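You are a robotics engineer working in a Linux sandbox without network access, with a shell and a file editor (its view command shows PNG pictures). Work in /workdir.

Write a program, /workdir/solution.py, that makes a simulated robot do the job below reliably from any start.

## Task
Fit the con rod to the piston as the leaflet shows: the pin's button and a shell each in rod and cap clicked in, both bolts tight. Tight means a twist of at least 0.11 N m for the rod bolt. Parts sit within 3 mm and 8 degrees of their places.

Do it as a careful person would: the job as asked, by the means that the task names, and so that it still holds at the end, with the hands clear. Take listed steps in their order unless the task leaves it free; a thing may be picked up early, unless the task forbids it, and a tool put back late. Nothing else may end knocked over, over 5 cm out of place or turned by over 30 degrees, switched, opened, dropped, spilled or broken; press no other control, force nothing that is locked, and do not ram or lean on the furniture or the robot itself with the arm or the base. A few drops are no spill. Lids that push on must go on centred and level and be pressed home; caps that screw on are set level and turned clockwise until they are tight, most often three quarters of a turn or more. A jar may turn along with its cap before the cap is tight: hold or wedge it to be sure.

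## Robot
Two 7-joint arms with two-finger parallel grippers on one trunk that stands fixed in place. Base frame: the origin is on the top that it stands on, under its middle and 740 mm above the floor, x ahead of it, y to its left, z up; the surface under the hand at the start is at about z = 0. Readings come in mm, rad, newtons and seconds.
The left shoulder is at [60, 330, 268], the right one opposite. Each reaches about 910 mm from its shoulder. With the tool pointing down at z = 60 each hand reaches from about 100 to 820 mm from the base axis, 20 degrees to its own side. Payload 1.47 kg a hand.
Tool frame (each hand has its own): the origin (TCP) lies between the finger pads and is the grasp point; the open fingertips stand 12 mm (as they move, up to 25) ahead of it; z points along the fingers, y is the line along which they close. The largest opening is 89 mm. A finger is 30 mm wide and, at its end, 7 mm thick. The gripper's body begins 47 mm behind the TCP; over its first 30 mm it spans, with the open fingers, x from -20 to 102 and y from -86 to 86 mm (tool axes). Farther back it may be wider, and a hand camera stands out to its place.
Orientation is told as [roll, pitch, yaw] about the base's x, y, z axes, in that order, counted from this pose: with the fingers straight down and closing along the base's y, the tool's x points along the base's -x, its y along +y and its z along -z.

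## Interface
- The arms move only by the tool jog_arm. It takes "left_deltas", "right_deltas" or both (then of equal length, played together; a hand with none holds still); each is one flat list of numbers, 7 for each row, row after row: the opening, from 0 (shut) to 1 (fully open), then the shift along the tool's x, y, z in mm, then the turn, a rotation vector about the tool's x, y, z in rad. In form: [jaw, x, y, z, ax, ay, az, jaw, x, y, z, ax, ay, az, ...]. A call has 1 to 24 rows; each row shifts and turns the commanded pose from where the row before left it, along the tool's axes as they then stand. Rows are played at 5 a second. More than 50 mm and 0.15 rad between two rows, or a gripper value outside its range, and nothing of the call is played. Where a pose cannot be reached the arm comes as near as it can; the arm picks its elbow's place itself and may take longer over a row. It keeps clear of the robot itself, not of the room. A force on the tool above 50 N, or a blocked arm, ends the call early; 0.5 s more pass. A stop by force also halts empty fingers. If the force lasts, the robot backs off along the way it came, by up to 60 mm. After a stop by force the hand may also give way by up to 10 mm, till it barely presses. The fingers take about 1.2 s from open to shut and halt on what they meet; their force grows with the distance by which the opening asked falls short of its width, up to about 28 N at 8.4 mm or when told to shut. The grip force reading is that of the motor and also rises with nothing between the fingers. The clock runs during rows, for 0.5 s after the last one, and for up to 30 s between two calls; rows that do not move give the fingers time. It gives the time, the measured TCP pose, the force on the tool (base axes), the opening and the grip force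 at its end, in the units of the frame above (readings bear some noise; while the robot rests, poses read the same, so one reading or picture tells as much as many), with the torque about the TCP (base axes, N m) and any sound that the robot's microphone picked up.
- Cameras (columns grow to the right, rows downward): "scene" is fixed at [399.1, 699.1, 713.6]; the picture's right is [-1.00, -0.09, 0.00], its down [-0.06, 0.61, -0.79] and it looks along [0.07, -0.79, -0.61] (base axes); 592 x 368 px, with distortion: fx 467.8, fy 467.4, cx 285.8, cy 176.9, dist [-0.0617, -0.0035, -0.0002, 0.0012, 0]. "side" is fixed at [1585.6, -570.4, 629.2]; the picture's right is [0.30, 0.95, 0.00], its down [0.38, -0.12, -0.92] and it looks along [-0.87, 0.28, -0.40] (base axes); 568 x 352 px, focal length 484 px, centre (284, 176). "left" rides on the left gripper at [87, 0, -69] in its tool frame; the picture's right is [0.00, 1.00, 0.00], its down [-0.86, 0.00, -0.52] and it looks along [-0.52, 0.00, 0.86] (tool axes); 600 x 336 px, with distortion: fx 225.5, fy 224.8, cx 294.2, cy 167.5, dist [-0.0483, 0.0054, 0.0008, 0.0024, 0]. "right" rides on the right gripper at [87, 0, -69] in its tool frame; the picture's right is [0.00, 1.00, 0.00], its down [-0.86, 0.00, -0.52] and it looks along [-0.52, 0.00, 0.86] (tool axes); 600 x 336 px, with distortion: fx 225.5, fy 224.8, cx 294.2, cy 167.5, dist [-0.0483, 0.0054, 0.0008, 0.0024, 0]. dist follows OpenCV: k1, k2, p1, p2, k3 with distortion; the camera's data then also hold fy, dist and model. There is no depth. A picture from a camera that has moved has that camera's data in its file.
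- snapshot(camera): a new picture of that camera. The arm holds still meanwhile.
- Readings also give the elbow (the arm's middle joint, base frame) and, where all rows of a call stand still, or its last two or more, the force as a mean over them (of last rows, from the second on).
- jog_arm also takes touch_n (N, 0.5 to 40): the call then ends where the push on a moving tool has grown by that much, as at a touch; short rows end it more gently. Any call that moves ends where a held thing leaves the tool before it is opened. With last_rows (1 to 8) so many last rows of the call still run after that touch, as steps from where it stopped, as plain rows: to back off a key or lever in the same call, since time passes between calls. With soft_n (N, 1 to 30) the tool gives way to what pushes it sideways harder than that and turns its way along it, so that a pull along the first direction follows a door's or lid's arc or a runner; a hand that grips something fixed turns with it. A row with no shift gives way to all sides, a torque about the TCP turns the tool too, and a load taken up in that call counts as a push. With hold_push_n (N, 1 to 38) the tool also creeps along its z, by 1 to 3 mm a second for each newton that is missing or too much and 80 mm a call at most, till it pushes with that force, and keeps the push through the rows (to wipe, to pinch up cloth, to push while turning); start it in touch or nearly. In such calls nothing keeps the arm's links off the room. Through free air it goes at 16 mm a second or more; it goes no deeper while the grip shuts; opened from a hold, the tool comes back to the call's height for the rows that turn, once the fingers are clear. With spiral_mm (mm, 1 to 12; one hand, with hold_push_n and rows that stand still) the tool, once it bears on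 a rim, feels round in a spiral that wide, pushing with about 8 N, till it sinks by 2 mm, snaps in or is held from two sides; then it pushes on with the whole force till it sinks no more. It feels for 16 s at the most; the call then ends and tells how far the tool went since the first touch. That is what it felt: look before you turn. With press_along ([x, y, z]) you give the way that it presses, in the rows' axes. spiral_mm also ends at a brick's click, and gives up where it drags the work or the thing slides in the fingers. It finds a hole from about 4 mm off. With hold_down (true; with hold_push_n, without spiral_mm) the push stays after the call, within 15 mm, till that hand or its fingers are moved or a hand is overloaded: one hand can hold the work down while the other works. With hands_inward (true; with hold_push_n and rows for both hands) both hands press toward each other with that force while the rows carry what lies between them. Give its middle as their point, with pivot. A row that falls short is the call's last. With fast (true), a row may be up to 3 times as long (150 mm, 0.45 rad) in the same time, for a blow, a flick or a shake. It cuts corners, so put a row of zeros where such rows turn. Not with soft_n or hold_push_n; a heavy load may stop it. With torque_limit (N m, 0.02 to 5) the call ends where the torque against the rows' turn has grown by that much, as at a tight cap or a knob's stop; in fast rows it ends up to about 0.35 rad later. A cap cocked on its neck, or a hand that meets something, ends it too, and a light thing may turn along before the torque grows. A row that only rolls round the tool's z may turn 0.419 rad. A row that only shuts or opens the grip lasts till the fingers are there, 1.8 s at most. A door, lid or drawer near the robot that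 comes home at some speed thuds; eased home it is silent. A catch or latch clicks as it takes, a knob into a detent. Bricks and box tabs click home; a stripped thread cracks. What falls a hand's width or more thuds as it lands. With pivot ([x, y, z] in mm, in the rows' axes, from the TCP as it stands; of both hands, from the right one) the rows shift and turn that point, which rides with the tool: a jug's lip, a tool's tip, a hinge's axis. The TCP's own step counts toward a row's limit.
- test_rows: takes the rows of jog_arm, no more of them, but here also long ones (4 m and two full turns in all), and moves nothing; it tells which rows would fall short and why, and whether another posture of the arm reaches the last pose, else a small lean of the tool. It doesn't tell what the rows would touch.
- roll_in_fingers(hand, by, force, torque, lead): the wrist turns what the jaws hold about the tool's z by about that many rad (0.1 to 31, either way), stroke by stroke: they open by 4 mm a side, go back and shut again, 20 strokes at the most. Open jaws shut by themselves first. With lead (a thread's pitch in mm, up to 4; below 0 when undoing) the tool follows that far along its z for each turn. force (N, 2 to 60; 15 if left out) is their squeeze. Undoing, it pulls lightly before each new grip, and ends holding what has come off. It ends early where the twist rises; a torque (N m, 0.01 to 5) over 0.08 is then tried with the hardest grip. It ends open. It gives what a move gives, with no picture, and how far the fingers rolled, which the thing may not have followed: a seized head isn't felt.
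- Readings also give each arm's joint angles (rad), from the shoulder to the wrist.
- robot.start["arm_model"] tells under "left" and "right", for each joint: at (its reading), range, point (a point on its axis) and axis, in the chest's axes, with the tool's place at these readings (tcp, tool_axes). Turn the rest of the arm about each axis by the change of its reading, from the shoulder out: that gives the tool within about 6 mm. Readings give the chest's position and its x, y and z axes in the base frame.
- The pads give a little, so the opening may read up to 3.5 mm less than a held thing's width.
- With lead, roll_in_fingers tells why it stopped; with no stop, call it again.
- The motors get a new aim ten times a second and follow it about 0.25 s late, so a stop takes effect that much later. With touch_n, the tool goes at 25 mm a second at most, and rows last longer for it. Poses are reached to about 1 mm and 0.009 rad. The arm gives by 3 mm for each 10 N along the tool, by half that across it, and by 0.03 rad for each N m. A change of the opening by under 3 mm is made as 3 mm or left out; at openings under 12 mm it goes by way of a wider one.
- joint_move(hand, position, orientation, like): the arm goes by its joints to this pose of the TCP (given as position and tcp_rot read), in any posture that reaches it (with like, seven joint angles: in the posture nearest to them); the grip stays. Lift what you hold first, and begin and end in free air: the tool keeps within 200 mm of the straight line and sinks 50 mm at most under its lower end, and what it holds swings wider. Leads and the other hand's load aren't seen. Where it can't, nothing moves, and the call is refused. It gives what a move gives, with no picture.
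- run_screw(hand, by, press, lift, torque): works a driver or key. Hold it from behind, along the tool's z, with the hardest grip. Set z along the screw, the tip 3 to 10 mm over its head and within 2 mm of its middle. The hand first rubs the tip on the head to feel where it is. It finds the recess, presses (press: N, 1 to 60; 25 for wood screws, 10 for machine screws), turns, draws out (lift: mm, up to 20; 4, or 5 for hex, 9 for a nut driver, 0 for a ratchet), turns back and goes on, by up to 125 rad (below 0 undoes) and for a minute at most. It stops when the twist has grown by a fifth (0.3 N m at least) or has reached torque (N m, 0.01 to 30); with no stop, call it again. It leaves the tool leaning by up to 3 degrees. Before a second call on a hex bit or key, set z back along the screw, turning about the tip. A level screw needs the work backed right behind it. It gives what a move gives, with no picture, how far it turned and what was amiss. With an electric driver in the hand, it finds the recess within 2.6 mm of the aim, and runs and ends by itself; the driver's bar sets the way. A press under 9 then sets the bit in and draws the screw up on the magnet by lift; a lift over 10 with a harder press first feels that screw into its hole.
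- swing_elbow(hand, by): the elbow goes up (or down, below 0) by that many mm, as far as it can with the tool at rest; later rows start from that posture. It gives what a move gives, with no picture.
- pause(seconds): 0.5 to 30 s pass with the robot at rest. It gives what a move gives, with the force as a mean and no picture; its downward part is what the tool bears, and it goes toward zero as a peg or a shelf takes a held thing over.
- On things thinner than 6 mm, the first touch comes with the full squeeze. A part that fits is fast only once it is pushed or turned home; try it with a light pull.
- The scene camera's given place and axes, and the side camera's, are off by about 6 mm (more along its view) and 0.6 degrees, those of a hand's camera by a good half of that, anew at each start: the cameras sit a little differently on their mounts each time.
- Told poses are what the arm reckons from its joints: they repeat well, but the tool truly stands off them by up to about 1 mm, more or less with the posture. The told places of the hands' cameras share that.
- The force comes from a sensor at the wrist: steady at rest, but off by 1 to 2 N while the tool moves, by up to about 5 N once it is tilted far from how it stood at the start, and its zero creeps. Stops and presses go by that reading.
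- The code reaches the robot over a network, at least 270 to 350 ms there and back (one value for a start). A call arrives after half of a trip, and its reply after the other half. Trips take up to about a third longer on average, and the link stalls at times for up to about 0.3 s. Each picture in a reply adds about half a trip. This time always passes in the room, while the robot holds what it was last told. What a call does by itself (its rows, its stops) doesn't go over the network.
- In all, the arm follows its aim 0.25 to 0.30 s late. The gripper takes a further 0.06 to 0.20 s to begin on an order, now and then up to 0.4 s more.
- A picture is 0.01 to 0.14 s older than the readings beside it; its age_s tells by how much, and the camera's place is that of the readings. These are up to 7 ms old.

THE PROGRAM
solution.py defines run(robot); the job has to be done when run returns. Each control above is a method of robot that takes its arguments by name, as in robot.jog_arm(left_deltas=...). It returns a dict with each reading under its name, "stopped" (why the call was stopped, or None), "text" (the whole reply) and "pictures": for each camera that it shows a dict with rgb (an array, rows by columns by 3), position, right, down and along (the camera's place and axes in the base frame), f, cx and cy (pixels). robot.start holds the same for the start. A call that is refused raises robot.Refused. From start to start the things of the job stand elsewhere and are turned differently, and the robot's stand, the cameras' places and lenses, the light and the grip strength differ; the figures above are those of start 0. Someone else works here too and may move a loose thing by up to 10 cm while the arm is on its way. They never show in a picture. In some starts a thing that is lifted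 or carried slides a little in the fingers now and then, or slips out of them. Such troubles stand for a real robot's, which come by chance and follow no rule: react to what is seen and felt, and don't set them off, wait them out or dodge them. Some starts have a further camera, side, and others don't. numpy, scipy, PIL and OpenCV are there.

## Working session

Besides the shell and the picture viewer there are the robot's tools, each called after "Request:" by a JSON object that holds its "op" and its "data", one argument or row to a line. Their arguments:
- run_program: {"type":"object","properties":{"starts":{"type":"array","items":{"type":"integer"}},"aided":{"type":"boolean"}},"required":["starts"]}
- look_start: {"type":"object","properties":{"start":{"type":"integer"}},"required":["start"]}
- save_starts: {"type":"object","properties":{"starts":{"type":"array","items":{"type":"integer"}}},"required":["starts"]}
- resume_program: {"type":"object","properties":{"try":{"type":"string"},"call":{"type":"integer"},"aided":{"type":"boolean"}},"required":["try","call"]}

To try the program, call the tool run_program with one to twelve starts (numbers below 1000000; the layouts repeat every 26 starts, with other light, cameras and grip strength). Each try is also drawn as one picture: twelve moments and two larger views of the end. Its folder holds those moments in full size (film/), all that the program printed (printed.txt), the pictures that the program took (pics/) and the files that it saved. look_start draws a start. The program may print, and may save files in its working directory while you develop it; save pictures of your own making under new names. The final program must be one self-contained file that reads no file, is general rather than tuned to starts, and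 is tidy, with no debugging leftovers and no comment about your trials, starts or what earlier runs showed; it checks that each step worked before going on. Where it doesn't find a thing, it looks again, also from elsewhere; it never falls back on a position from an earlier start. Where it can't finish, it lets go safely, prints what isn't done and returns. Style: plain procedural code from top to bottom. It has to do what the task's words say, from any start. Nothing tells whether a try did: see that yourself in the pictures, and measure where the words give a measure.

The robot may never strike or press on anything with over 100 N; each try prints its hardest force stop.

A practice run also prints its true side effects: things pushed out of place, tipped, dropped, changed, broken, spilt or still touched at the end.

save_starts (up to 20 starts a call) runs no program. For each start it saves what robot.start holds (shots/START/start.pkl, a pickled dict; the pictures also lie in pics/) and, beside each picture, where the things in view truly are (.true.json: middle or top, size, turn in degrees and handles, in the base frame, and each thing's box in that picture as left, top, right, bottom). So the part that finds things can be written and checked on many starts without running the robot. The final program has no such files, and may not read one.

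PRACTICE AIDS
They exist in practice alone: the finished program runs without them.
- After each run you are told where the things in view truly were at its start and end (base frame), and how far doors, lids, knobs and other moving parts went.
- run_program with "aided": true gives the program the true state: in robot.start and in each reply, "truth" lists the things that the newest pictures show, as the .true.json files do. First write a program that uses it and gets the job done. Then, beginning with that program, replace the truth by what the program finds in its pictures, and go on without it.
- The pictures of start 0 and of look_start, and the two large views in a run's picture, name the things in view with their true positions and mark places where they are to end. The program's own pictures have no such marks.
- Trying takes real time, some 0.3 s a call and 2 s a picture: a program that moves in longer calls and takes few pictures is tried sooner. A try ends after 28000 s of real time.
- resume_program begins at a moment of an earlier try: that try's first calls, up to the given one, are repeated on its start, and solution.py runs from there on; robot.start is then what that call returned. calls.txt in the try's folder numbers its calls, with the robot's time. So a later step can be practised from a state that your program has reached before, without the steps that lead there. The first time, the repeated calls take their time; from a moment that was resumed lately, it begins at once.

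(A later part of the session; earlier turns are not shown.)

Request:
{"op": "run_program", "data": {
  "starts": [336,337,338,339,340,341,342,343,344,345,346,347]
}}

```text
start 336: the program ran to its end; ended at 1780 s after 776 calls; force stops 0; side effects: none; picture: runs/072_start336/film.png
truly, at the start (base frame, mm): con rod middle [612.0, -382.0, 12.0], turned 33.0 degrees; gudgeon pin middle [312.0, -71.0, 26.0], turned 135.0 degrees; rod cap middle [413.0, -439.0, 17.0], turned 136.0 degrees; ring dowel middle [258.0, -222.0, 8.0], turned 17.0 degrees; ring dowel middle [510.0, -241.0, 8.0], turned -98.0 degrees; pin button middle [311.0, -378.0, 10.0], turned -92.0 degrees; copper bearing shell middle [786.0, -611.0, 13.0], turned 47.0 degrees; bright bearing shell middle [615.0, -195.0, 13.0], turned 51.0 degrees; rod bolt middle [27.0, -140.0, 6.0], turned -86.0 degrees; rod bolt middle [317.0, 41.0, 6.0], turned 117.0 degrees; slipper piston middle [382.0, -255.0, 45.0], turned 135.0 degrees; leaflet middle [373.0, -705.0, 133.0], turned 124.0 degrees
truly, at the end (base frame, mm): con rod middle [382.0, -255.0, 115.0], turned -46.0 degrees; gudgeon pin middle [382.0, -254.0, 53.0], turned 135.0 degrees; rod cap middle [382.0, -255.0, 211.0], turned -46.0 degrees; ring dowel middle [405.0, -279.0, 196.0], turned -170.0 degrees; pin button middle [405.0, -232.0, 54.0], turned 135.0 degrees; copper bearing shell middle [382.0, -255.0, 181.0], turned 135.0 degrees; bright bearing shell middle [382.0, -255.0, 207.0], turned 134.0 degrees; rod bolt middle [405.0, -279.0, 211.0], turned 101.0 degrees; rod bolt middle [358.0, -230.0, 211.0], turned 56.0 degrees; parts carton middle [-226.0, -240.0, 35.0], turned 132.0 degrees
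the first dowel: the dowel has left the fingers; trying again
the second dowel: the dowel has left the fingers; trying again
the shell in the rod: the copper shell is not where it was; trying again
the shell in the rod: the copper shell lies otherwise than it seemed; trying again
the cap on the rod: the lined cap has left the fingers; trying again
The rod is fitted to the piston.

start 337: the program ran to its end; ended at 1572 s after 711 calls; force stops 0; side effects: none; picture: runs/072_start337/film.png
truly, at the start (base frame, mm): con rod middle [712.0, -304.0, 12.0], turned 42.0 degrees; gudgeon pin middle [382.0, -71.0, 26.0], turned 135.0 degrees; rod cap middle [317.0, -314.0, 17.0], turned 159.0 degrees; ring dowel middle [598.0, -183.0, 8.0], turned -88.0 degrees; ring dowel middle [515.0, -188.0, 8.0], turned 166.0 degrees; pin button middle [370.0, -137.0, 10.0], turned -148.0 degrees; copper bearing shell middle [754.0, -541.0, 13.0], turned 171.0 degrees; bright bearing shell middle [652.0, -596.0, 13.0], turned 167.0 degrees; rod bolt middle [358.0, -187.0, 6.0], turned 128.0 degrees; rod bolt middle [180.0, 4.0, 6.0], turned -47.0 degrees; leaflet middle [423.0, -645.0, 133.0], turned 147.0 degrees; slipper piston middle [453.0, -255.0, 45.0], turned 135.0 degrees
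truly, at the end (base frame, mm): con rod middle [452.0, -254.0, 115.0], turned 134.0 degrees; gudgeon pin middle [453.0, -254.0, 53.0], turned 135.0 degrees; rod cap middle [452.0, -255.0, 211.0], turned 134.0 degrees; ring dowel middle [428.0, -230.0, 196.0], turned -73.0 degrees; ring dowel middle [476.0, -279.0, 196.0], turned 178.0 degrees; pin button middle [476.0, -231.0, 54.0], turned 136.0 degrees; copper bearing shell middle [452.0, -254.0, 181.0], turned 134.0 degrees; bright bearing shell middle [452.0, -255.0, 207.0], turned -46.0 degrees; rod bolt middle [428.0, -230.0, 211.0], turned -122.0 degrees; rod bolt middle [476.0, -279.0, 211.0], turned 94.0 degrees; leaflet middle [423.0, -645.0, 133.0], turned 147.0 degrees
the pin's button: the button lies otherwise than it seemed; trying again
the pin's button: the button lies otherwise than it seemed; trying again
the second dowel: the dowel is not where it was; trying again
the first bolt: the bolt lay where no hand could take it; trying again
the second bolt: the bolt lay where no hand could take it; trying again
The rod is fitted to the piston.

start 338: the program ran to its end; ended at 1478 s after 653 calls; force stops 0; side effects: none; picture: runs/072_start338/film.png
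truly, at the start (base frame, mm): con rod middle [558.0, -296.0, 12.0], turned 38.0 degrees; gudgeon pin middle [312.0, 0.0, 26.0], turned 135.0 degrees; rod cap middle [756.0, -351.0, 17.0], turned 142.0 degrees; pin button middle [392.0, -16.0, 10.0], turned -61.0 degrees; copper bearing shell middle [462.0, -362.0, 13.0], turned 91.0 degrees; bright bearing shell middle [493.0, -473.0, 13.0], turned 122.0 degrees; rod bolt middle [286.0, -64.0, 6.0], turned -26.0 degrees; rod bolt middle [485.0, -121.0, 6.0], turned 53.0 degrees; leaflet middle [357.0, -551.0, 133.0], turned 137.0 degrees; slipper piston middle [382.0, -184.0, 45.0], turned 135.0 degrees
truly, at the end (base frame, mm): con rod middle [381.0, -184.0, 115.0], turned -46.0 degrees; gudgeon pin middle [382.0, -184.0, 54.0], turned 135.0 degrees; rod cap middle [381.0, -184.0, 211.0], turned 134.0 degrees; ring dowel middle [358.0, -159.0, 196.0], turned -126.0 degrees; pin button middle [405.0, -161.0, 54.0], turned -45.0 degrees; copper bearing shell middle [381.0, -184.0, 181.0], turned 135.0 degrees; bright bearing shell middle [381.0, -184.0, 207.0], turned 134.0 degrees; rod bolt middle [358.0, -159.0, 211.0], turned 124.0 degrees; rod bolt middle [405.0, -208.0, 211.0], turned -57.0 degrees; leaflet middle [357.0, -551.0, 133.0], turned 137.0 degrees
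the rod in the piston: the rod has left the fingers; trying again
The rod is fitted to the piston.

start 339: the program ran to its end; ended at 1351 s after 601 calls; force stops 0; side effects: none; picture: runs/072_start339/film.png
truly, at the start (base frame, mm): con rod middle [628.0, -359.0, 12.0], turned 35.0 degrees; gudgeon pin middle [382.0, -71.0, 26.0], turned 135.0 degrees; rod cap middle [497.0, -486.0, 17.0], turned -173.0 degrees; ring dowel middle [520.0, -72.0, 8.0], turned 145.0 degrees; ring dowel middle [331.0, -118.0, 8.0], turned -25.0 degrees; pin button middle [428.0, -384.0, 10.0], turned 86.0 degrees; copper bearing shell middle [695.0, -688.0, 13.0], turned -157.0 degrees; bright bearing shell middle [641.0, -179.0, 13.0], turned -3.0 degrees; rod bolt middle [408.0, 50.0, 6.0], turned 0.0 degrees; rod bolt middle [512.0, -163.0, 6.0], turned 74.0 degrees; leaflet middle [347.0, -629.0, 133.0], turned 129.0 degrees; slipper piston middle [453.0, -255.0, 45.0], turned 135.0 degrees
truly, at the end (base frame, mm): con rod middle [452.0, -254.0, 115.0], turned 134.0 degrees; gudgeon pin middle [452.0, -255.0, 53.0], turned 135.0 degrees; rod cap middle [452.0, -254.0, 211.0], turned 135.0 degrees; ring dowel middle [476.0, -278.0, 196.0], turned 137.0 degrees; ring dowel middle [429.0, -230.0, 196.0], turned -20.0 degrees; pin button middle [475.0, -232.0, 54.0], turned -45.0 degrees; copper bearing shell middle [452.0, -254.0, 181.0], turned -45.0 degrees; bright bearing shell middle [452.0, -254.0, 207.0], turned -45.0 degrees; rod bolt middle [428.0, -230.0, 211.0], turned 66.0 degrees; rod bolt middle [476.0, -279.0, 211.0], turned -114.0 degrees; leaflet middle [347.0, -629.0, 133.0], turned 129.0 degrees
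the second dowel: the dowel is not in its seat; trying again
The rod is fitted to the piston.

start 340: the program ran to its end; ended at 1206 s after 536 calls; force stops 0; side effects: none; picture: runs/072_start340/film.png
truly, at the start (base frame, mm): con rod middle [656.0, -299.0, 12.0], turned 14.0 degrees; gudgeon pin middle [382.0, -71.0, 26.0], turned 135.0 degrees; rod cap middle [542.0, -145.0, 17.0], turned -54.0 degrees; ring dowel middle [404.0, -347.0, 8.0], turned 95.0 degrees; ring dowel middle [465.0, -59.0, 8.0], turned 72.0 degrees; pin button middle [253.0, -29.0, 10.0], turned -64.0 degrees; copper bearing shell middle [546.0, -640.0, 13.0], turned -64.0 degrees; bright bearing shell middle [641.0, -452.0, 13.0], turned 162.0 degrees; rod bolt middle [341.0, -321.0, 6.0], turned -111.0 degrees; rod bolt middle [457.0, 22.0, 6.0], turned 105.0 degrees; leaflet middle [331.0, -650.0, 133.0], turned 127.0 degrees; slipper piston middle [453.0, -255.0, 45.0], turned 135.0 degrees
truly, at the end (base frame, mm): con rod middle [452.0, -254.0, 115.0], turned 135.0 degrees; gudgeon pin middle [452.0, -254.0, 53.0], turned 135.0 degrees; rod cap middle [452.0, -254.0, 211.0], turned -45.0 degrees; ring dowel middle [428.0, -230.0, 196.0], turned 52.0 degrees; ring dowel middle [476.0, -278.0, 196.0], turned 59.0 degrees; pin button middle [475.0, -232.0, 54.0], turned 135.0 degrees; copper bearing shell middle [452.0, -254.0, 181.0], turned -44.0 degrees; bright bearing shell middle [452.0, -254.0, 207.0], turned 135.0 degrees; rod bolt middle [476.0, -278.0, 211.0], turned 129.0 degrees; rod bolt middle [428.0, -230.0, 211.0], turned 43.0 degrees; leaflet middle [331.0, -650.0, 133.0], turned 127.0 degrees
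The rod is fitted to the piston.

start 341: the program ran to its end; ended at 1345 s after 596 calls; force stops 0; side effects: none; picture: runs/072_start341/film.png
truly, at the start (base frame, mm): con rod middle [664.0, -318.0, 12.0], turned 19.0 degrees; gudgeon pin middle [382.0, -71.0, 26.0], turned 135.0 degrees; rod cap middle [592.0, -595.0, 17.0], turned -9.0 degrees; ring dowel middle [222.0, -289.0, 8.0], turned 118.0 degrees; ring dowel middle [175.0, 82.0, 8.0], turned -13.0 degrees; pin button middle [348.0, -138.0, 10.0], turned -27.0 degrees; copper bearing shell middle [456.0, -435.0, 13.0], turned -21.0 degrees; bright bearing shell middle [692.0, -664.0, 13.0], turned -67.0 degrees; rod bolt middle [349.0, -7.0, 6.0], turned -13.0 degrees; rod bolt middle [344.0, -297.0, 7.0], turned 59.0 degrees; leaflet middle [410.0, -677.0, 133.0], turned 125.0 degrees; slipper piston middle [453.0, -255.0, 45.0], turned 135.0 degrees
truly, at the end (base frame, mm): con rod middle [452.0, -254.0, 115.0], turned 134.0 degrees; gudgeon pin middle [453.0, -254.0, 53.0], turned 135.0 degrees; rod cap middle [452.0, -254.0, 211.0], turned 134.0 degrees; pin button middle [476.0, -231.0, 54.0], turned 135.0 degrees; copper bearing shell middle [452.0, -254.0, 181.0], turned -46.0 degrees; bright bearing shell middle [452.0, -254.0, 207.0], turned 134.0 degrees; rod bolt middle [429.0, -230.0, 211.0], turned 126.0 degrees; rod bolt middle [476.0, -279.0, 211.0], turned 118.0 degrees; leaflet middle [410.0, -677.0, 133.0], turned 125.0 degrees
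The rod is fitted to the piston.

start 342: the program ran to its end; ended at 1404 s after 626 calls; force stops 1, the hardest at 50 N; side effects: none; picture: runs/072_start342/film.png
truly, at the start (base frame, mm): con rod middle [627.0, -265.0, 12.0], turned 58.0 degrees; gudgeon pin middle [312.0, 0.0, 26.0], turned 135.0 degrees; rod cap middle [466.0, -349.0, 17.0], turned -53.0 degrees; ring dowel middle [282.0, -204.0, 8.0], turned -140.0 degrees; ring dowel middle [268.0, 85.0, 8.0], turned -30.0 degrees; pin button middle [167.0, 96.0, 10.0], turned 153.0 degrees; copper bearing shell middle [787.0, -306.0, 13.0], turned 143.0 degrees; bright bearing shell middle [534.0, -111.0, 13.0], turned -131.0 degrees; rod bolt middle [79.0, 185.0, 6.0], turned -131.0 degrees; rod bolt middle [228.0, -169.0, 6.0], turned -42.0 degrees; slipper piston middle [382.0, -184.0, 45.0], turned 135.0 degrees; leaflet middle [349.0, -596.0, 133.0], turned 154.0 degrees
truly, at the end (base frame, mm): con rod middle [381.0, -184.0, 115.0], turned -46.0 degrees; gudgeon pin middle [382.0, -184.0, 53.0], turned 134.0 degrees; rod cap middle [381.0, -184.0, 211.0], turned -46.0 degrees; ring dowel middle [358.0, -159.0, 196.0], turned 52.0 degrees; ring dowel middle [405.0, -208.0, 196.0], turned -80.0 degrees; pin button middle [405.0, -161.0, 54.0], turned -45.0 degrees; copper bearing shell middle [381.0, -184.0, 181.0], turned 135.0 degrees; bright bearing shell middle [381.0, -184.0, 207.0], turned 133.0 degrees; rod bolt middle [358.0, -159.0, 211.0], turned 154.0 degrees; rod bolt middle [405.0, -208.0, 211.0], turned 124.0 degrees; parts carton middle [-226.0, -170.0, 35.0], turned 132.0 degrees
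The rod is fitted to the piston.

start 343: the program ran to its end; ended at 1474 s after 630 calls; force stops 0; side effects: none; picture: runs/072_start343/film.png
truly, at the start (base frame, mm): con rod middle [642.0, -225.0, 12.0], turned 45.0 degrees; gudgeon pin middle [312.0, 0.0, 26.0], turned 135.0 degrees; rod cap middle [345.0, -321.0, 17.0], turned 172.0 degrees; ring dowel middle [370.0, -31.0, 8.0], turned 153.0 degrees; ring dowel middle [203.0, 47.0, 8.0], turned 76.0 degrees; pin button middle [272.0, -98.0, 10.0], turned 55.0 degrees; copper bearing shell middle [391.0, -408.0, 13.0], turned 142.0 degrees; bright bearing shell middle [514.0, -89.0, 13.0], turned 100.0 degrees; rod bolt middle [205.0, 130.0, 6.0], turned 89.0 degrees; rod bolt middle [201.0, -157.0, 6.0], turned -97.0 degrees; leaflet middle [398.0, -631.0, 133.0], turned 129.0 degrees; slipper piston middle [382.0, -184.0, 45.0], turned 135.0 degrees
truly, at the end (base frame, mm): con rod middle [382.0, -183.0, 115.0], turned -45.0 degrees; gudgeon pin middle [382.0, -184.0, 53.0], turned 135.0 degrees; rod cap middle [382.0, -183.0, 211.0], turned 135.0 degrees; ring dowel middle [358.0, -159.0, 196.0], turned 138.0 degrees; ring dowel middle [406.0, -207.0, 196.0], turned 25.0 degrees; pin button middle [405.0, -161.0, 54.0], turned 135.0 degrees; copper bearing shell middle [382.0, -183.0, 181.0], turned 136.0 degrees; bright bearing shell middle [382.0, -183.0, 207.0], turned -45.0 degrees; rod bolt middle [358.0, -160.0, 211.0], turned -53.0 degrees; rod bolt middle [406.0, -207.0, 211.0], turned 103.0 degrees; leaflet middle [398.0, -631.0, 133.0], turned 129.0 degrees
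the cap on the rod: the lined cap has left the fingers; trying again
the first bolt: the bolt has left the fingers; trying again
the second bolt: the bolt lay where no hand could take it; trying again
The rod is fitted to the piston.

start 344: the program ran to its end; ended at 1321 s after 562 calls; force stops 0; side effects: none; picture: runs/072_start344/film.png
truly, at the start (base frame, mm): con rod middle [644.0, -412.0, 12.0], turned 56.0 degrees; gudgeon pin middle [382.0, -71.0, 26.0], turned 135.0 degrees; rod cap middle [507.0, -602.0, 17.0], turned -39.0 degrees; ring dowel middle [310.0, -107.0, 8.0], turned 98.0 degrees; ring dowel middle [497.0, -136.0, 8.0], turned 121.0 degrees; pin button middle [376.0, -394.0, 10.0], turned 162.0 degrees; copper bearing shell middle [599.0, -558.0, 13.0], turned 94.0 degrees; bright bearing shell middle [637.0, -204.0, 13.0], turned -39.0 degrees; rod bolt middle [562.0, -160.0, 6.0], turned -3.0 degrees; rod bolt middle [278.0, -72.0, 6.0], turned 141.0 degrees; leaflet middle [314.0, -641.0, 133.0], turned 136.0 degrees; slipper piston middle [453.0, -255.0, 45.0], turned 135.0 degrees
truly, at the end (base frame, mm): con rod middle [452.0, -254.0, 115.0], turned 134.0 degrees; gudgeon pin middle [452.0, -254.0, 53.0], turned 135.0 degrees; rod cap middle [452.0, -254.0, 211.0], turned 134.0 degrees; ring dowel middle [429.0, -230.0, 196.0], turned 88.0 degrees; ring dowel middle [476.0, -279.0, 196.0], turned 109.0 degrees; pin button middle [476.0, -232.0, 54.0], turned 135.0 degrees; copper bearing shell middle [452.0, -254.0, 181.0], turned 134.0 degrees; bright bearing shell middle [452.0, -254.0, 207.0], turned 134.0 degrees; rod bolt middle [476.0, -279.0, 211.0], turned 95.0 degrees; rod bolt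 middle [428.0, -230.0, 211.0], turned 102.0 degrees; leaflet middle [314.0, -641.0, 133.0], turned 136.0 degrees
The rod is fitted to the piston.

start 345: the program ran to its end; ended at 1346 s after 588 calls; force stops 1, the hardest at 50 N; side effects: none; picture: runs/072_start345/film.png
truly, at the start (base frame, mm): con rod middle [726.0, -318.0, 12.0], turned 41.0 degrees; gudgeon pin middle [382.0, -71.0, 26.0], turned 135.0 degrees; rod cap middle [550.0, -409.0, 17.0], turned 70.0 degrees; ring dowel middle [262.0, -200.0, 8.0], turned 0.0 degrees; ring dowel middle [448.0, -29.0, 8.0], turned -77.0 degrees; pin button middle [349.0, -311.0, 10.0], turned 3.0 degrees; copper bearing shell middle [772.0, -511.0, 13.0], turned -52.0 degrees; bright bearing shell middle [363.0, -436.0, 13.0], turned 3.0 degrees; rod bolt middle [270.0, 103.0, 6.0], turned 36.0 degrees; rod bolt middle [188.0, 8.0, 6.0], turned -122.0 degrees; slipper piston middle [453.0, -255.0, 45.0], turned 135.0 degrees; leaflet middle [363.0, -703.0, 133.0], turned 127.0 degrees
truly, at the end (base frame, mm): con rod middle [453.0, -255.0, 115.0], turned 135.0 degrees; gudgeon pin middle [453.0, -254.0, 53.0], turned 135.0 degrees; rod cap middle [452.0, -255.0, 211.0], turned -45.0 degrees; ring dowel middle [476.0, -279.0, 196.0], turned 68.0 degrees; ring dowel middle [429.0, -230.0, 196.0], turned -62.0 degrees; pin button middle [475.0, -232.0, 54.0], turned -45.0 degrees; copper bearing shell middle [453.0, -255.0, 181.0], turned -45.0 degrees; bright bearing shell middle [452.0, -255.0, 207.0], turned -46.0 degrees; rod bolt middle [476.0, -279.0, 211.0], turned 100.0 degrees; rod bolt middle [429.0, -230.0, 211.0], turned 126.0 degrees; leaflet middle [363.0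, -703.0, 133.0], turned 127.0 degrees
The rod is fitted to the piston.

start 346: the program ran to its end; ended at 1443 s after 620 calls; force stops 0; side effects: none; picture: runs/072_start346/film.png
truly, at the start (base frame, mm): con rod middle [625.0, -278.0, 12.0], turned 75.0 degrees; gudgeon pin middle [312.0, 0.0, 26.0], turned 135.0 degrees; rod cap middle [533.0, -128.0, 17.0], turned -148.0 degrees; ring dowel middle [220.0, 27.0, 8.0], turned 87.0 degrees; ring dowel middle [214.0, -203.0, 8.0], turned 64.0 degrees; pin button middle [367.0, -37.0, 10.0], turned 159.0 degrees; copper bearing shell middle [544.0, -530.0, 13.0], turned 41.0 degrees; bright bearing shell middle [559.0, -379.0, 13.0], turned 9.0 degrees; rod bolt middle [462.0, -30.0, 6.0], turned -54.0 degrees; rod bolt middle [28.0, -102.0, 7.0], turned -4.0 degrees; leaflet middle [357.0, -619.0, 133.0], turned 132.0 degrees; slipper piston middle [382.0, -184.0, 45.0], turned 135.0 degrees
truly, at the end (base frame, mm): con rod middle [381.0, -184.0, 115.0], turned -45.0 degrees; gudgeon pin middle [382.0, -184.0, 54.0], turned 135.0 degrees; rod cap middle [381.0, -184.0, 211.0], turned 135.0 degrees; ring dowel middle [357.0, -160.0, 196.0], turned 61.0 degrees; pin button middle [405.0, -161.0, 54.0], turned -45.0 degrees; copper bearing shell middle [381.0, -184.0, 181.0], turned 134.0 degrees; bright bearing shell middle [381.0, -184.0, 207.0], turned -45.0 degrees; rod bolt middle [405.0, -208.0, 211.0], turned 65.0 degrees; rod bolt middle [358.0, -160.0, 211.0], turned 104.0 degrees; leaflet middle [357.0, -619.0, 133.0], turned 132.0 degrees
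the second dowel: the fingers did not get hold of the dowel; trying again
The rod is fitted to the piston.

start 347: the program ran to its end; ended at 1298 s after 562 calls; force stops 0; side effects: none; picture: runs/072_start347/film.png
truly, at the start (base frame, mm): con rod middle [672.0, -319.0, 12.0], turned 29.0 degrees; gudgeon pin middle [382.0, -71.0, 26.0], turned 135.0 degrees; rod cap middle [383.0, -429.0, 17.0], turned 104.0 degrees; ring dowel middle [363.0, -163.0, 8.0], turned 103.0 degrees; ring dowel middle [295.0, -55.0, 8.0], turned 149.0 degrees; pin button middle [172.0, -125.0, 10.0], turned -10.0 degrees; copper bearing shell middle [754.0, -432.0, 13.0], turned -180.0 degrees; bright bearing shell middle [516.0, -388.0, 13.0], turned 73.0 degrees; rod bolt middle [451.0, -35.0, 6.0], turned 43.0 degrees; rod bolt middle [320.0, -302.0, 6.0], turned -124.0 degrees; leaflet middle [352.0, -691.0, 133.0], turned 136.0 degrees; slipper piston middle [453.0, -255.0, 45.0], turned 135.0 degrees
truly, at the end (base frame, mm): con rod middle [452.0, -254.0, 115.0], turned 135.0 degrees; gudgeon pin middle [452.0, -255.0, 54.0], turned 135.0 degrees; rod cap middle [452.0, -254.0, 211.0], turned -45.0 degrees; ring dowel middle [428.0, -230.0, 196.0], turned 56.0 degrees; ring dowel middle [476.0, -278.0, 196.0], turned 101.0 degrees; pin button middle [475.0, -232.0, 54.0], turned 135.0 degrees; copper bearing shell middle [452.0, -254.0, 181.0], turned -45.0 degrees; bright bearing shell middle [452.0, -254.0, 207.0], turned -46.0 degrees; rod bolt middle [428.0, -230.0, 211.0], turned 93.0 degrees; rod bolt middle [476.0, -279.0, 211.0], turned -118.0 degrees; leaflet middle [352.0, -691.0, 133.0], turned 136.0 degrees
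The rod is fitted to the piston.
```

```bash
cd /workdir && grep -n -B6 -A4 "force" runs/071_start326/log.txt | cut -c1-220 | head -30; head -3 runs/072_start342/calls.txt | cut -c1-300; grep -c . runs/072_start342/calls.txt; grep -i "force\|snap\b\|torque\|heard" runs/072_start342/calls.txt | grep -v snapshot | cut -c1-220 | head
```

```text
395-311 jog_a r r: 2 [751.6 -419.2 94.0] f [-0.2 -0.6 -0.1] g 0.0  
396-312 joint r [751.1 -419.2 108.0] f [-0.4 -0.5 -0.6] g 0.0  dq 0.02
397-313 snapshot right
398-314 jog_a r r: 5 touc: 12 [751.4 -419.4 52.7] f [-0.2 -0.5 -0.2] g 0.0  
399-315 jog_a r r: 1 [751.5 -419.4 53.4] f [-0.2 -0.4 -0.1] g 0.0  
400-316 jog_a r r: 3 touc: 30 [751.4 -419.5 47.8] f [0.0 -0.6 0.1] g 0.0  
401:317 jog_a r r: 23 touc: 30 [756.3 -420.0 41.7] f [-0.2 -0.6 -0.1] g 0.0 stopped in row 16 right hand: the force on the tool passed its limit at 50 N the readings are from after the stop; the commanded pose is now the
402-318 jog_a r r: 8 [751.4 -419.2 107.4] f [-0.2 -0.7 -0.2] g 0.0  
403-  # press bright shell 0.3 44s
404-===== 9 the cap on the rod call 318 574s
405-319 joint r [724.4 -436.9 152.8] f [-0.4 -0.6 0.3] g 0.0  dq 0.01
1 1.2 s jog_arm
2 3.3 s jog_arm
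3 3.6 s snapshot
626
```

```bash
cd /workdir && sed -n 401p runs/071_start326/log.txt | cut -c200-400; grep -h "force on the tool passed" runs/0[5-7]*/log.txt | cut -c1-120 | head -20; echo; for f in runs/071*/log.txt; do grep -h -B2 "# press bright" $f | grep "r: 23\|l: 23" | cut -c1-100; done
```

```text
d pose is now the m [heard: snap] 
314 jog_a r r: 23 touc: 30 [500.1 -488.1 42.0] f [-1.0 -0.1 2.9] g 0.0 stopped in row 14 right hand: the force on the to
290 jog_a r r: 23 touc: 30 [543.3 -142.7 41.4] f [-0.9 0.0 0.8] g 0.0 stopped in row 12 right hand: the force on the too
303 jog_a r r: 23 touc: 30 [594.9 -596.7 41.5] f [-0.6 -0.6 0.7] g 0.0 stopped in row 14 right hand: the force on the to
352 jog_a r r: 23 touc: 30 [415.6 -440.2 41.6] f [-1.3 0.0 2.8] g 0.0 stopped in row 12 right hand: the force on the too
317 jog_a r r: 23 touc: 30 [756.3 -420.0 41.7] f [-0.2 -0.6 -0.1] g 0.0 stopped in row 16 right hand: the force on the t

306 jog_a r r: 23 touc: 30 [744.5 -454.5 42.1] f [-0.6 -0.4 2.6] g 0.0 stopped in row 20 right hand:
411 jog_a r r: 23 touc: 30 [381.4 -348.0 41.8] f [-0.2 -0.3 4.1] g 0.0 stopped in row 12 right hand:
317 jog_a r r: 23 touc: 30 [756.3 -420.0 41.7] f [-0.2 -0.6 -0.1] g 0.0 stopped in row 16 right hand
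394 jog_a l l: 23 touc: 30 [266.1 -110.7 41.8] f [-0.3 -0.3 1.5] g 0.0 stopped in row 12 left hand: 
340 jog_a r r: 23 touc: 30 [543.3 -387.0 41.5] f [-1.5 0.2 1.7] g 0.0 stopped in row 12 right hand: 
440 jog_a l l: 23 touc: 30 [353.2 -4.5 41.5] f [0.4 0.8 2.6] g 0.0 stopped in row 14 left hand: touc
679 jog_a r r: 23 touc: 30 [465.0 -275.4 41.6] f [-2.5 0.9 1.8] g 0.0 stopped in row 14 right hand: 
```

Request:
{"op": "run_program", "data": {
  "starts": [348,349,350,351,352,353,354,356,357,359,360,361]
}}

```text
start 348: the program ran to its end; ended at 1608 s after 732 calls; force stops 0; side effects: none; picture: runs/073_start348/film.png
truly, at the start (base frame, mm): con rod middle [588.0, -272.0, 12.0], turned 69.0 degrees; gudgeon pin middle [312.0, 0.0, 26.0], turned 135.0 degrees; rod cap middle [442.0, -406.0, 17.0], turned -119.0 degrees; ring dowel middle [108.0, 139.0, 8.0], turned 130.0 degrees; ring dowel middle [181.0, -323.0, 8.0], turned 47.0 degrees; pin button middle [427.0, 33.0, 10.0], turned 113.0 degrees; copper bearing shell middle [301.0, -297.0, 13.0], turned -151.0 degrees; bright bearing shell middle [515.0, -458.0, 13.0], turned -71.0 degrees; rod bolt middle [228.0, 89.0, 6.0], turned 86.0 degrees; rod bolt middle [455.0, -102.0, 6.0], turned 19.0 degrees; slipper piston middle [382.0, -184.0, 45.0], turned 135.0 degrees; leaflet middle [283.0, -608.0, 133.0], turned 142.0 degrees
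truly, at the end (base frame, mm): con rod middle [381.0, -184.0, 115.0], turned -46.0 degrees; gudgeon pin middle [382.0, -184.0, 53.0], turned 134.0 degrees; rod cap middle [381.0, -184.0, 211.0], turned 134.0 degrees; ring dowel middle [405.0, -208.0, 196.0], turned 98.0 degrees; ring dowel middle [358.0, -159.0, 196.0], turned -115.0 degrees; pin button middle [405.0, -161.0, 54.0], turned 135.0 degrees; copper bearing shell middle [381.0, -184.0, 181.0], turned 134.0 degrees; bright bearing shell middle [381.0, -184.0, 207.0], turned 134.0 degrees; rod bolt middle [358.0, -159.0, 211.0], turned -119.0 degrees; rod bolt middle [405.0, -208.0, 211.0], turned 91.0 degrees; leaflet middle [283.0, -608.0, 133.0], turned 142.0 degrees
the shell in the rod: the copper shell has left the fingers; trying again
the shell in the rod: the copper shell has left the fingers; trying again
the cap on the rod: the lined cap has left the fingers; trying again
the second bolt: the bolt has left the fingers; trying again
The rod is fitted to the piston.

start 349: the program ran to its end; ended at 1571 s after 689 calls; force stops 0; side effects: none; picture: runs/073_start349/film.png
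truly, at the start (base frame, mm): con rod middle [163.0, -22.0, 12.0], turned 177.0 degrees; gudgeon pin middle [130.0, -429.0, 26.0], turned -90.0 degrees; rod cap middle [316.0, -219.0, 17.0], turned 109.0 degrees; ring dowel middle [27.0, -530.0, 8.0], turned -118.0 degrees; ring dowel middle [191.0, -606.0, 8.0], turned -100.0 degrees; pin button middle [286.0, -645.0, 10.0], turned 150.0 degrees; copper bearing shell middle [297.0, 17.0, 13.0], turned 23.0 degrees; bright bearing shell middle [219.0, 105.0, 13.0], turned -79.0 degrees; rod bolt middle [321.0, -406.0, 6.0], turned 91.0 degrees; rod bolt middle [410.0, -397.0, 6.0], turned 71.0 degrees; leaflet middle [532.0, -86.0, 133.0], turned -110.0 degrees; slipper piston middle [210.0, -250.0, 45.0], turned -90.0 degrees
truly, at the end (base frame, mm): con rod middle [210.0, -250.0, 115.0], turned -91.0 degrees; gudgeon pin middle [209.0, -250.0, 53.0], turned 90.0 degrees; rod cap middle [210.0, -250.0, 211.0], turned -91.0 degrees; ring dowel middle [209.0, -284.0, 196.0], turned -53.0 degrees; ring dowel middle [210.0, -216.0, 196.0], turned -19.0 degrees; pin button middle [177.0, -250.0, 54.0], turned 90.0 degrees; copper bearing shell middle [210.0, -250.0, 181.0], turned -91.0 degrees; bright bearing shell middle [210.0, -250.0, 207.0], turned -91.0 degrees; rod bolt middle [209.0, -284.0, 211.0], turned -71.0 degrees; rod bolt middle [210.0, -216.0, 211.0], turned 3.0 degrees
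The rod is fitted to the piston.

start 350: the program ran to its end; ended at 1291 s after 550 calls; force stops 1, the hardest at 50 N; side effects: none; picture: runs/073_start350/film.png
truly, at the start (base frame, mm): con rod middle [673.0, -265.0, 12.0], turned 42.0 degrees; gudgeon pin middle [382.0, -71.0, 26.0], turned 135.0 degrees; rod cap middle [738.0, -453.0, 17.0], turned 67.0 degrees; ring dowel middle [428.0, -115.0, 8.0], turned 132.0 degrees; ring dowel middle [374.0, 39.0, 8.0], turned -174.0 degrees; pin button middle [167.0, 45.0, 10.0], turned 126.0 degrees; copper bearing shell middle [565.0, -618.0, 13.0], turned 154.0 degrees; bright bearing shell middle [469.0, -442.0, 13.0], turned -161.0 degrees; rod bolt middle [274.0, -243.0, 6.0], turned 140.0 degrees; rod bolt middle [558.0, -72.0, 6.0], turned 64.0 degrees; slipper piston middle [453.0, -255.0, 45.0], turned 135.0 degrees; leaflet middle [333.0, -659.0, 133.0], turned 142.0 degrees
truly, at the end (base frame, mm): con rod middle [452.0, -254.0, 115.0], turned 134.0 degrees; gudgeon pin middle [452.0, -255.0, 53.0], turned 135.0 degrees; rod cap middle [452.0, -254.0, 211.0], turned 134.0 degrees; ring dowel middle [428.0, -230.0, 196.0], turned 83.0 degrees; ring dowel middle [476.0, -279.0, 196.0], turned 140.0 degrees; pin button middle [475.0, -232.0, 54.0], turned -45.0 degrees; copper bearing shell middle [452.0, -254.0, 181.0], turned 135.0 degrees; bright bearing shell middle [452.0, -254.0, 207.0], turned -46.0 degrees; rod bolt middle [428.0, -230.0, 211.0], turned -137.0 degrees; rod bolt middle [476.0, -279.0, 211.0], turned 93.0 degrees; leaflet middle [333.0, -659.0, 133.0], turned 142.0 degrees
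The rod is fitted to the piston.

start 351: the program ran to its end; ended at 1367 s after 599 calls; force stops 0; side effects: none; picture: runs/073_start351/film.png
truly, at the start (base frame, mm): con rod middle [666.0, -241.0, 12.0], turned 31.0 degrees; gudgeon pin middle [312.0, 0.0, 26.0], turned 135.0 degrees; rod cap middle [377.0, -348.0, 17.0], turned -173.0 degrees; pin button middle [312.0, -99.0, 9.0], turned -96.0 degrees; copper bearing shell middle [784.0, -334.0, 13.0], turned -167.0 degrees; bright bearing shell middle [452.0, -84.0, 13.0], turned -42.0 degrees; rod bolt middle [157.0, -139.0, 6.0], turned 91.0 degrees; rod bolt middle [279.0, 174.0, 6.0], turned 159.0 degrees; leaflet middle [323.0, -609.0, 133.0], turned 114.0 degrees; slipper piston middle [382.0, -184.0, 45.0], turned 135.0 degrees
truly, at the end (base frame, mm): con rod middle [382.0, -184.0, 115.0], turned -46.0 degrees; gudgeon pin middle [382.0, -184.0, 54.0], turned 135.0 degrees; rod cap middle [382.0, -184.0, 211.0], turned 135.0 degrees; copper bearing shell middle [382.0, -184.0, 181.0], turned -46.0 degrees; bright bearing shell middle [382.0, -184.0, 207.0], turned 134.0 degrees; rod bolt middle [405.0, -208.0, 211.0], turned -140.0 degrees; rod bolt middle [358.0, -159.0, 211.0], turned 44.0 degrees; leaflet middle [323.0, -609.0, 133.0], turned 114.0 degrees
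the pin's button: the button lies otherwise than it seemed; trying again
The rod is fitted to the piston.

start 352: the program ran to its end; ended at 1371 s after 619 calls; force stops 0; side effects: none; picture: runs/073_start352/film.png
truly, at the start (base frame, mm): con rod middle [645.0, -352.0, 12.0], turned 54.0 degrees; gudgeon pin middle [382.0, -71.0, 26.0], turned 135.0 degrees; rod cap middle [752.0, -419.0, 17.0], turned -147.0 degrees; ring dowel middle [519.0, -47.0, 8.0], turned 47.0 degrees; ring dowel middle [141.0, -181.0, 8.0], turned -85.0 degrees; pin button middle [284.0, 8.0, 10.0], turned 40.0 degrees; copper bearing shell middle [676.0, -623.0, 13.0], turned 91.0 degrees; bright bearing shell middle [626.0, -190.0, 13.0], turned -17.0 degrees; rod bolt middle [331.0, 59.0, 6.0], turned 83.0 degrees; rod bolt middle [291.0, -329.0, 6.0], turned 159.0 degrees; slipper piston middle [453.0, -255.0, 45.0], turned 135.0 degrees; leaflet middle [344.0, -608.0, 133.0], turned 140.0 degrees
truly, at the end (base frame, mm): con rod middle [452.0, -254.0, 115.0], turned 135.0 degrees; gudgeon pin middle [453.0, -254.0, 54.0], turned 135.0 degrees; rod cap middle [452.0, -254.0, 211.0], turned -45.0 degrees; ring dowel middle [428.0, -230.0, 196.0], turned 25.0 degrees; ring dowel middle [476.0, -278.0, 196.0], turned -46.0 degrees; pin button middle [476.0, -232.0, 54.0], turned 135.0 degrees; copper bearing shell middle [452.0, -254.0, 181.0], turned 135.0 degrees; bright bearing shell middle [452.0, -254.0, 207.0], turned -45.0 degrees; rod bolt middle [476.0, -278.0, 211.0], turned 126.0 degrees; rod bolt middle [428.0, -230.0, 211.0], turned 170.0 degrees; leaflet middle [344.0, -608.0, 133.0], turned 140.0 degrees
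the rod in the piston: the rod has left the fingers; trying again
the second bolt: the bolt has left the fingers; trying again
the second bolt: the bolt is not where it was; trying again
the second bolt: the bolt has left the fingers; trying again
The rod is fitted to the piston.

start 353: the program ran to its end; ended at 1492 s after 646 calls; force stops 0; side effects: none; picture: runs/073_start353/film.png
truly, at the start (base frame, mm): con rod middle [70.0, 151.0, 12.0], turned 151.0 degrees; gudgeon pin middle [80.0, -179.0, 26.0], turned -90.0 degrees; rod cap middle [265.0, -110.0, 17.0], turned 63.0 degrees; ring dowel middle [115.0, -128.0, 8.0], turned -86.0 degrees; ring dowel middle [160.0, -161.0, 8.0], turned 74.0 degrees; pin button middle [153.0, -272.0, 10.0], turned -86.0 degrees; copper bearing shell middle [274.0, 68.0, 13.0], turned -160.0 degrees; bright bearing shell middle [285.0, 372.0, 13.0], turned 178.0 degrees; rod bolt middle [304.0, -24.0, 6.0], turned 95.0 degrees; rod bolt middle [42.0, -113.0, 6.0], turned 147.0 degrees; leaflet middle [456.0, 341.0, 133.0], turned -85.0 degrees; slipper piston middle [160.0, 0.0, 45.0], turned -90.0 degrees
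truly, at the end (base frame, mm): con rod middle [159.0, 0.0, 115.0], turned -90.0 degrees; gudgeon pin middle [160.0, 0.0, 53.0], turned 89.0 degrees; rod cap middle [159.0, 1.0, 211.0], turned -90.0 degrees; ring dowel middle [160.0, 34.0, 196.0], turned -56.0 degrees; ring dowel middle [160.0, -33.0, 196.0], turned 101.0 degrees; pin button middle [128.0, 0.0, 54.0], turned -91.0 degrees; copper bearing shell middle [159.0, 0.0, 181.0], turned -90.0 degrees; bright bearing shell middle [159.0, 1.0, 207.0], turned 90.0 degrees; rod bolt middle [160.0, 34.0, 211.0], turned -62.0 degrees; rod bolt middle [159.0, -34.0, 211.0], turned -60.0 degrees
The rod is fitted to the piston.

start 354: the program ran to its end; ended at 1387 s after 596 calls; force stops 0; side effects: none; picture: runs/073_start354/film.png
truly, at the start (base frame, mm): con rod middle [650.0, -245.0, 12.0], turned 11.0 degrees; gudgeon pin middle [312.0, 0.0, 26.0], turned 135.0 degrees; rod cap middle [462.0, -333.0, 17.0], turned -38.0 degrees; ring dowel middle [514.0, -21.0, 8.0], turned 128.0 degrees; ring dowel middle [375.0, 72.0, 8.0], turned 172.0 degrees; pin button middle [340.0, -53.0, 10.0], turned -163.0 degrees; copper bearing shell middle [678.0, -428.0, 13.0], turned -19.0 degrees; bright bearing shell middle [506.0, -196.0, 13.0], turned 37.0 degrees; rod bolt middle [124.0, -233.0, 7.0], turned 18.0 degrees; rod bolt middle [300.0, -268.0, 6.0], turned -153.0 degrees; leaflet middle [288.0, -600.0, 133.0], turned 151.0 degrees; slipper piston middle [382.0, -184.0, 45.0], turned 135.0 degrees
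truly, at the end (base frame, mm): con rod middle [381.0, -184.0, 115.0], turned -46.0 degrees; gudgeon pin middle [382.0, -184.0, 53.0], turned 135.0 degrees; rod cap middle [381.0, -184.0, 211.0], turned 135.0 degrees; ring dowel middle [405.0, -208.0, 196.0], turned 118.0 degrees; pin button middle [405.0, -161.0, 54.0], turned -45.0 degrees; copper bearing shell middle [381.0, -184.0, 181.0], turned -46.0 degrees; bright bearing shell middle [381.0, -184.0, 207.0], turned -46.0 degrees; rod bolt middle [358.0, -159.0, 211.0], turned 89.0 degrees; rod bolt middle [405.0, -208.0, 211.0], turned -136.0 degrees; leaflet middle [288.0, -600.0, 133.0], turned 151.0 degrees
the second bolt: the bolt lay where no hand could take it; trying again
The rod is fitted to the piston.

start 356: the program ran to its end; ended at 1771 s after 805 calls; force stops 0; side effects: none; picture: runs/073_start356/film.png
truly, at the start (base frame, mm): con rod middle [689.0, -272.0, 12.0], turned 56.0 degrees; gudgeon pin middle [382.0, -71.0, 26.0], turned 135.0 degrees; rod cap middle [647.0, -442.0, 17.0], turned 152.0 degrees; ring dowel middle [331.0, -338.0, 8.0], turned 112.0 degrees; ring dowel middle [331.0, -131.0, 8.0], turned -166.0 degrees; pin button middle [555.0, -332.0, 10.0], turned -107.0 degrees; copper bearing shell middle [674.0, -540.0, 17.0], turned 55.0 degrees; bright bearing shell middle [706.0, -599.0, 12.0], turned -174.0 degrees; rod bolt middle [360.0, -196.0, 6.0], turned 172.0 degrees; rod bolt middle [243.0, 30.0, 6.0], turned 49.0 degrees; leaflet middle [439.0, -657.0, 133.0], turned 139.0 degrees; slipper piston middle [453.0, -255.0, 45.0], turned 135.0 degrees
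truly, at the end (base frame, mm): con rod middle [452.0, -254.0, 115.0], turned 135.0 degrees; gudgeon pin middle [452.0, -255.0, 53.0], turned 135.0 degrees; rod cap middle [452.0, -254.0, 211.0], turned -45.0 degrees; ring dowel middle [428.0, -230.0, 196.0], turned -128.0 degrees; ring dowel middle [476.0, -278.0, 196.0], turned 155.0 degrees; pin button middle [475.0, -232.0, 54.0], turned 135.0 degrees; copper bearing shell middle [452.0, -254.0, 181.0], turned 135.0 degrees; bright bearing shell middle [452.0, -254.0, 207.0], turned -46.0 degrees; rod bolt middle [428.0, -230.0, 211.0], turned -2.0 degrees; rod bolt middle [476.0, -278.0, 211.0], turned 72.0 degrees; leaflet middle [439.0, -657.0, 133.0], turned 139.0 degrees
the first dowel: the dowel has left the fingers; trying again
the second bolt: the bolt lay where no hand could take it; trying again
the second bolt: the bolt has left the fingers; trying again
the second bolt: the bolt is not in its seat; trying again
The rod is fitted to the piston.

start 357: the program ran to its end; ended at 1346 s after 594 calls; force stops 0; side effects: none; picture: runs/073_start357/film.png
truly, at the start (base frame, mm): con rod middle [186.0, 184.0, 12.0], turned -159.0 degrees; gudgeon pin middle [130.0, -229.0, 26.0], turned -90.0 degrees; rod cap middle [352.0, -3.0, 17.0], turned -11.0 degrees; ring dowel middle [296.0, -218.0, 8.0], turned -23.0 degrees; pin button middle [380.0, 67.0, 10.0], turned -57.0 degrees; copper bearing shell middle [102.0, 10.0, 13.0], turned -160.0 degrees; bright bearing shell middle [303.0, 127.0, 13.0], turned -102.0 degrees; rod bolt middle [427.0, -175.0, 6.0], turned -18.0 degrees; rod bolt middle [332.0, -289.0, 6.0], turned 89.0 degrees; leaflet middle [531.0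, 212.0, 133.0], turned -85.0 degrees; slipper piston middle [210.0, -50.0, 45.0], turned -90.0 degrees; parts carton middle [620.0, -710.0, 35.0], turned -85.0 degrees; parts carton middle [630.0, -490.0, 35.0], turned -93.0 degrees
truly, at the end (base frame, mm): con rod middle [210.0, -50.0, 115.0], turned -90.0 degrees; gudgeon pin middle [210.0, -50.0, 54.0], turned 90.0 degrees; rod cap middle [210.0, -50.0, 211.0], turned -89.0 degrees; pin button middle [178.0, -50.0, 54.0], turned 90.0 degrees; copper bearing shell middle [210.0, -50.0, 181.0], turned -90.0 degrees; bright bearing shell middle [210.0, -50.0, 207.0], turned -89.0 degrees; rod bolt middle [210.0, -84.0, 211.0], turned -115.0 degrees; rod bolt middle [210.0, -16.0, 211.0], turned -95.0 degrees
the shell in the cap: the fingers did not get hold of the bright shell; trying again
The rod is fitted to the piston.

start 359: the program ran to its end; ended at 1453 s after 635 calls; force stops 1, the hardest at 50 N; side effects: none; picture: runs/073_start359/film.png
truly, at the start (base frame, mm): con rod middle [40.0, 494.0, 12.0], turned -157.0 degrees; gudgeon pin middle [130.0, 71.0, 26.0], turned -90.0 degrees; rod cap middle [324.0, 370.0, 17.0], turned 56.0 degrees; ring dowel middle [75.0, -47.0, 8.0], turned -147.0 degrees; ring dowel middle [342.0, 216.0, 8.0], turned 91.0 degrees; pin button middle [468.0, 114.0, 10.0], turned 16.0 degrees; copper bearing shell middle [242.0, 458.0, 13.0], turned 12.0 degrees; bright bearing shell middle [115.0, 764.0, 13.0], turned -116.0 degrees; rod bolt middle [16.0, 234.0, 6.0], turned -160.0 degrees; rod bolt middle [267.0, 122.0, 6.0], turned 131.0 degrees; parts carton middle [630.0, -190.0, 35.0], turned -93.0 degrees
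truly, at the end (base frame, mm): con rod middle [210.0, 250.0, 115.0], turned -91.0 degrees; gudgeon pin middle [210.0, 250.0, 53.0], turned 91.0 degrees; rod cap middle [210.0, 251.0, 211.0], turned 89.0 degrees; ring dowel middle [209.0, 217.0, 196.0], turned -168.0 degrees; ring dowel middle [210.0, 284.0, 196.0], turned 124.0 degrees; pin button middle [177.0, 250.0, 54.0], turned 91.0 degrees; copper bearing shell middle [210.0, 250.0, 181.0], turned -91.0 degrees; bright bearing shell middle [210.0, 251.0, 207.0], turned 89.0 degrees; rod bolt middle [209.0, 216.0, 211.0], turned -69.0 degrees; rod bolt middle [210.0, 284.0, 211.0], turned -102.0 degrees
The rod is fitted to the piston.

start 360: the program ran to its end; ended at 1589 s after 815 calls; force stops 0; side effects: none; picture: runs/073_start360/film.png
truly, at the start (base frame, mm): con rod middle [569.0, -136.0, 12.0], turned 52.0 degrees; gudgeon pin middle [241.0, 70.0, 26.0], turned 135.0 degrees; rod cap middle [461.0, -277.0, 17.0], turned 2.0 degrees; ring dowel middle [281.0, 56.0, 8.0], turned 54.0 degrees; ring dowel middle [320.0, 165.0, 8.0], turned 159.0 degrees; pin button middle [-42.0, 75.0, 10.0], turned -115.0 degrees; copper bearing shell middle [704.0, -242.0, 13.0], turned 67.0 degrees; bright bearing shell middle [431.0, -186.0, 13.0], turned 34.0 degrees; rod bolt middle [442.0, 72.0, 6.0], turned 71.0 degrees; rod bolt middle [102.0, 120.0, 6.0], turned 133.0 degrees; slipper piston middle [311.0, -113.0, 45.0], turned 135.0 degrees; leaflet middle [349.0, -561.0, 133.0], turned 129.0 degrees
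truly, at the end (base frame, mm): con rod middle [310.0, -113.0, 115.0], turned -45.0 degrees; gudgeon pin middle [311.0, -113.0, 54.0], turned 136.0 degrees; rod cap middle [461.0, -277.0, 17.0], turned 2.0 degrees; ring dowel middle [334.0, -137.0, 196.0], turned 4.0 degrees; ring dowel middle [286.0, -89.0, 196.0], turned 114.0 degrees; pin button middle [333.0, -90.0, 54.0], turned 136.0 degrees; copper bearing shell middle [175.0, -342.0, 12.0], turned -57.0 degrees; bright bearing shell middle [431.0, -186.0, 13.0], turned 34.0 degrees; rod bolt middle [442.0, 72.0, 6.0], turned 71.0 degrees; rod bolt middle [102.0, 120.0, 6.0], turned 133.0 degrees; leaflet middle [349.0, -561.0, 133.0], turned 129.0 degrees
the pin's button: the button lay where no hand could take it; trying again
the pin's button: the button lies otherwise than it seemed; trying again
the shell in the rod: the copper shell has left the fingers; trying again
the shell in the rod: the copper shell is not in its seat; trying again
the shell in the rod: the copper shell lay where no hand could take it; trying again
the shell in the rod: the copper shell lay where no hand could take it; trying again
the shell in the rod: the copper shell lay where no hand could take it; trying again
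the shell in the rod: the copper shell lay where no hand could take it; trying again
the shell in the rod: the copper shell lay where no hand could take it; trying again
the shell in the rod: the copper shell lay where no hand could take it; trying again
the shell in the rod: the right hand did not arrive (None); trying again
the shell in the rod: the right hand did not arrive (None); trying again
the shell in the rod: the right hand did not arrive (None); trying again
the shell in the rod: the right hand did not arrive (None); trying again
the shell in the rod: the right hand did not arrive (None); trying again
the shell in the rod: the right hand did not arrive (None); trying again
the shell in the rod: the right hand did not arrive (None); trying again
the shell in the rod: the right hand did not arrive (None); trying again
the shell in the rod: the right hand did not arrive (None); trying again
the shell in the rod: the right hand did not arrive (None); trying again
the shell in the rod: the right hand did not arrive (None); trying again
the shell in the rod: the right hand did not arrive (None); trying again
Stopped: it failed too often. Not done: the shell in the rod, the shell in the cap, the cap on the rod, the first bolt, the second bolt, tightening the first bolt, tightening the second bolt

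start 361: the program ran to its end; ended at 1975 s after 973 calls; force stops 0; side effects: none; picture: runs/073_start361/film.png
truly, at the start (base frame, mm): con rod middle [230.0, 545.0, 12.0], turned -178.0 degrees; gudgeon pin middle [130.0, 171.0, 26.0], turned -90.0 degrees; rod cap middle [106.0, 686.0, 17.0], turned -172.0 degrees; ring dowel middle [76.0, 95.0, 8.0], turned -113.0 degrees; ring dowel middle [123.0, 252.0, 8.0], turned -114.0 degrees; pin button middle [91.0, 458.0, 10.0], turned 49.0 degrees; copper bearing shell middle [318.0, 634.0, 13.0], turned 171.0 degrees; bright bearing shell middle [316.0, 222.0, 13.0], turned 23.0 degrees; rod bolt middle [235.0, 49.0, 8.0], turned 130.0 degrees; rod bolt middle [169.0, 214.0, 6.0], turned 127.0 degrees; parts carton middle [630.0, -90.0, 35.0], turned -93.0 degrees
truly, at the end (base frame, mm): con rod middle [210.0, 350.0, 115.0], turned -90.0 degrees; gudgeon pin middle [210.0, 350.0, 54.0], turned 90.0 degrees; rod cap middle [210.0, 350.0, 211.0], turned 90.0 degrees; ring dowel middle [210.0, 385.0, 196.0], turned -166.0 degrees; ring dowel middle [210.0, 316.0, 196.0], turned 164.0 degrees; pin button middle [178.0, 350.0, 54.0], turned -90.0 degrees; copper bearing shell middle [210.0, 350.0, 181.0], turned -91.0 degrees; bright bearing shell middle [210.0, 350.0, 207.0], turned 90.0 degrees; rod bolt middle [210.0, 384.0, 211.0], turned -44.0 degrees; rod bolt middle [209.0, 316.0, 211.0], turned -100.0 degrees
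the pin: the pin has left the fingers; trying again
the pin: the pin has left the fingers; trying again
the first dowel: the dowel has left the fingers; trying again
the cap on the rod: the lined cap has left the fingers; trying again
the cap on the rod: the lined cap has left the fingers; trying again
The rod is fitted to the piston.
```

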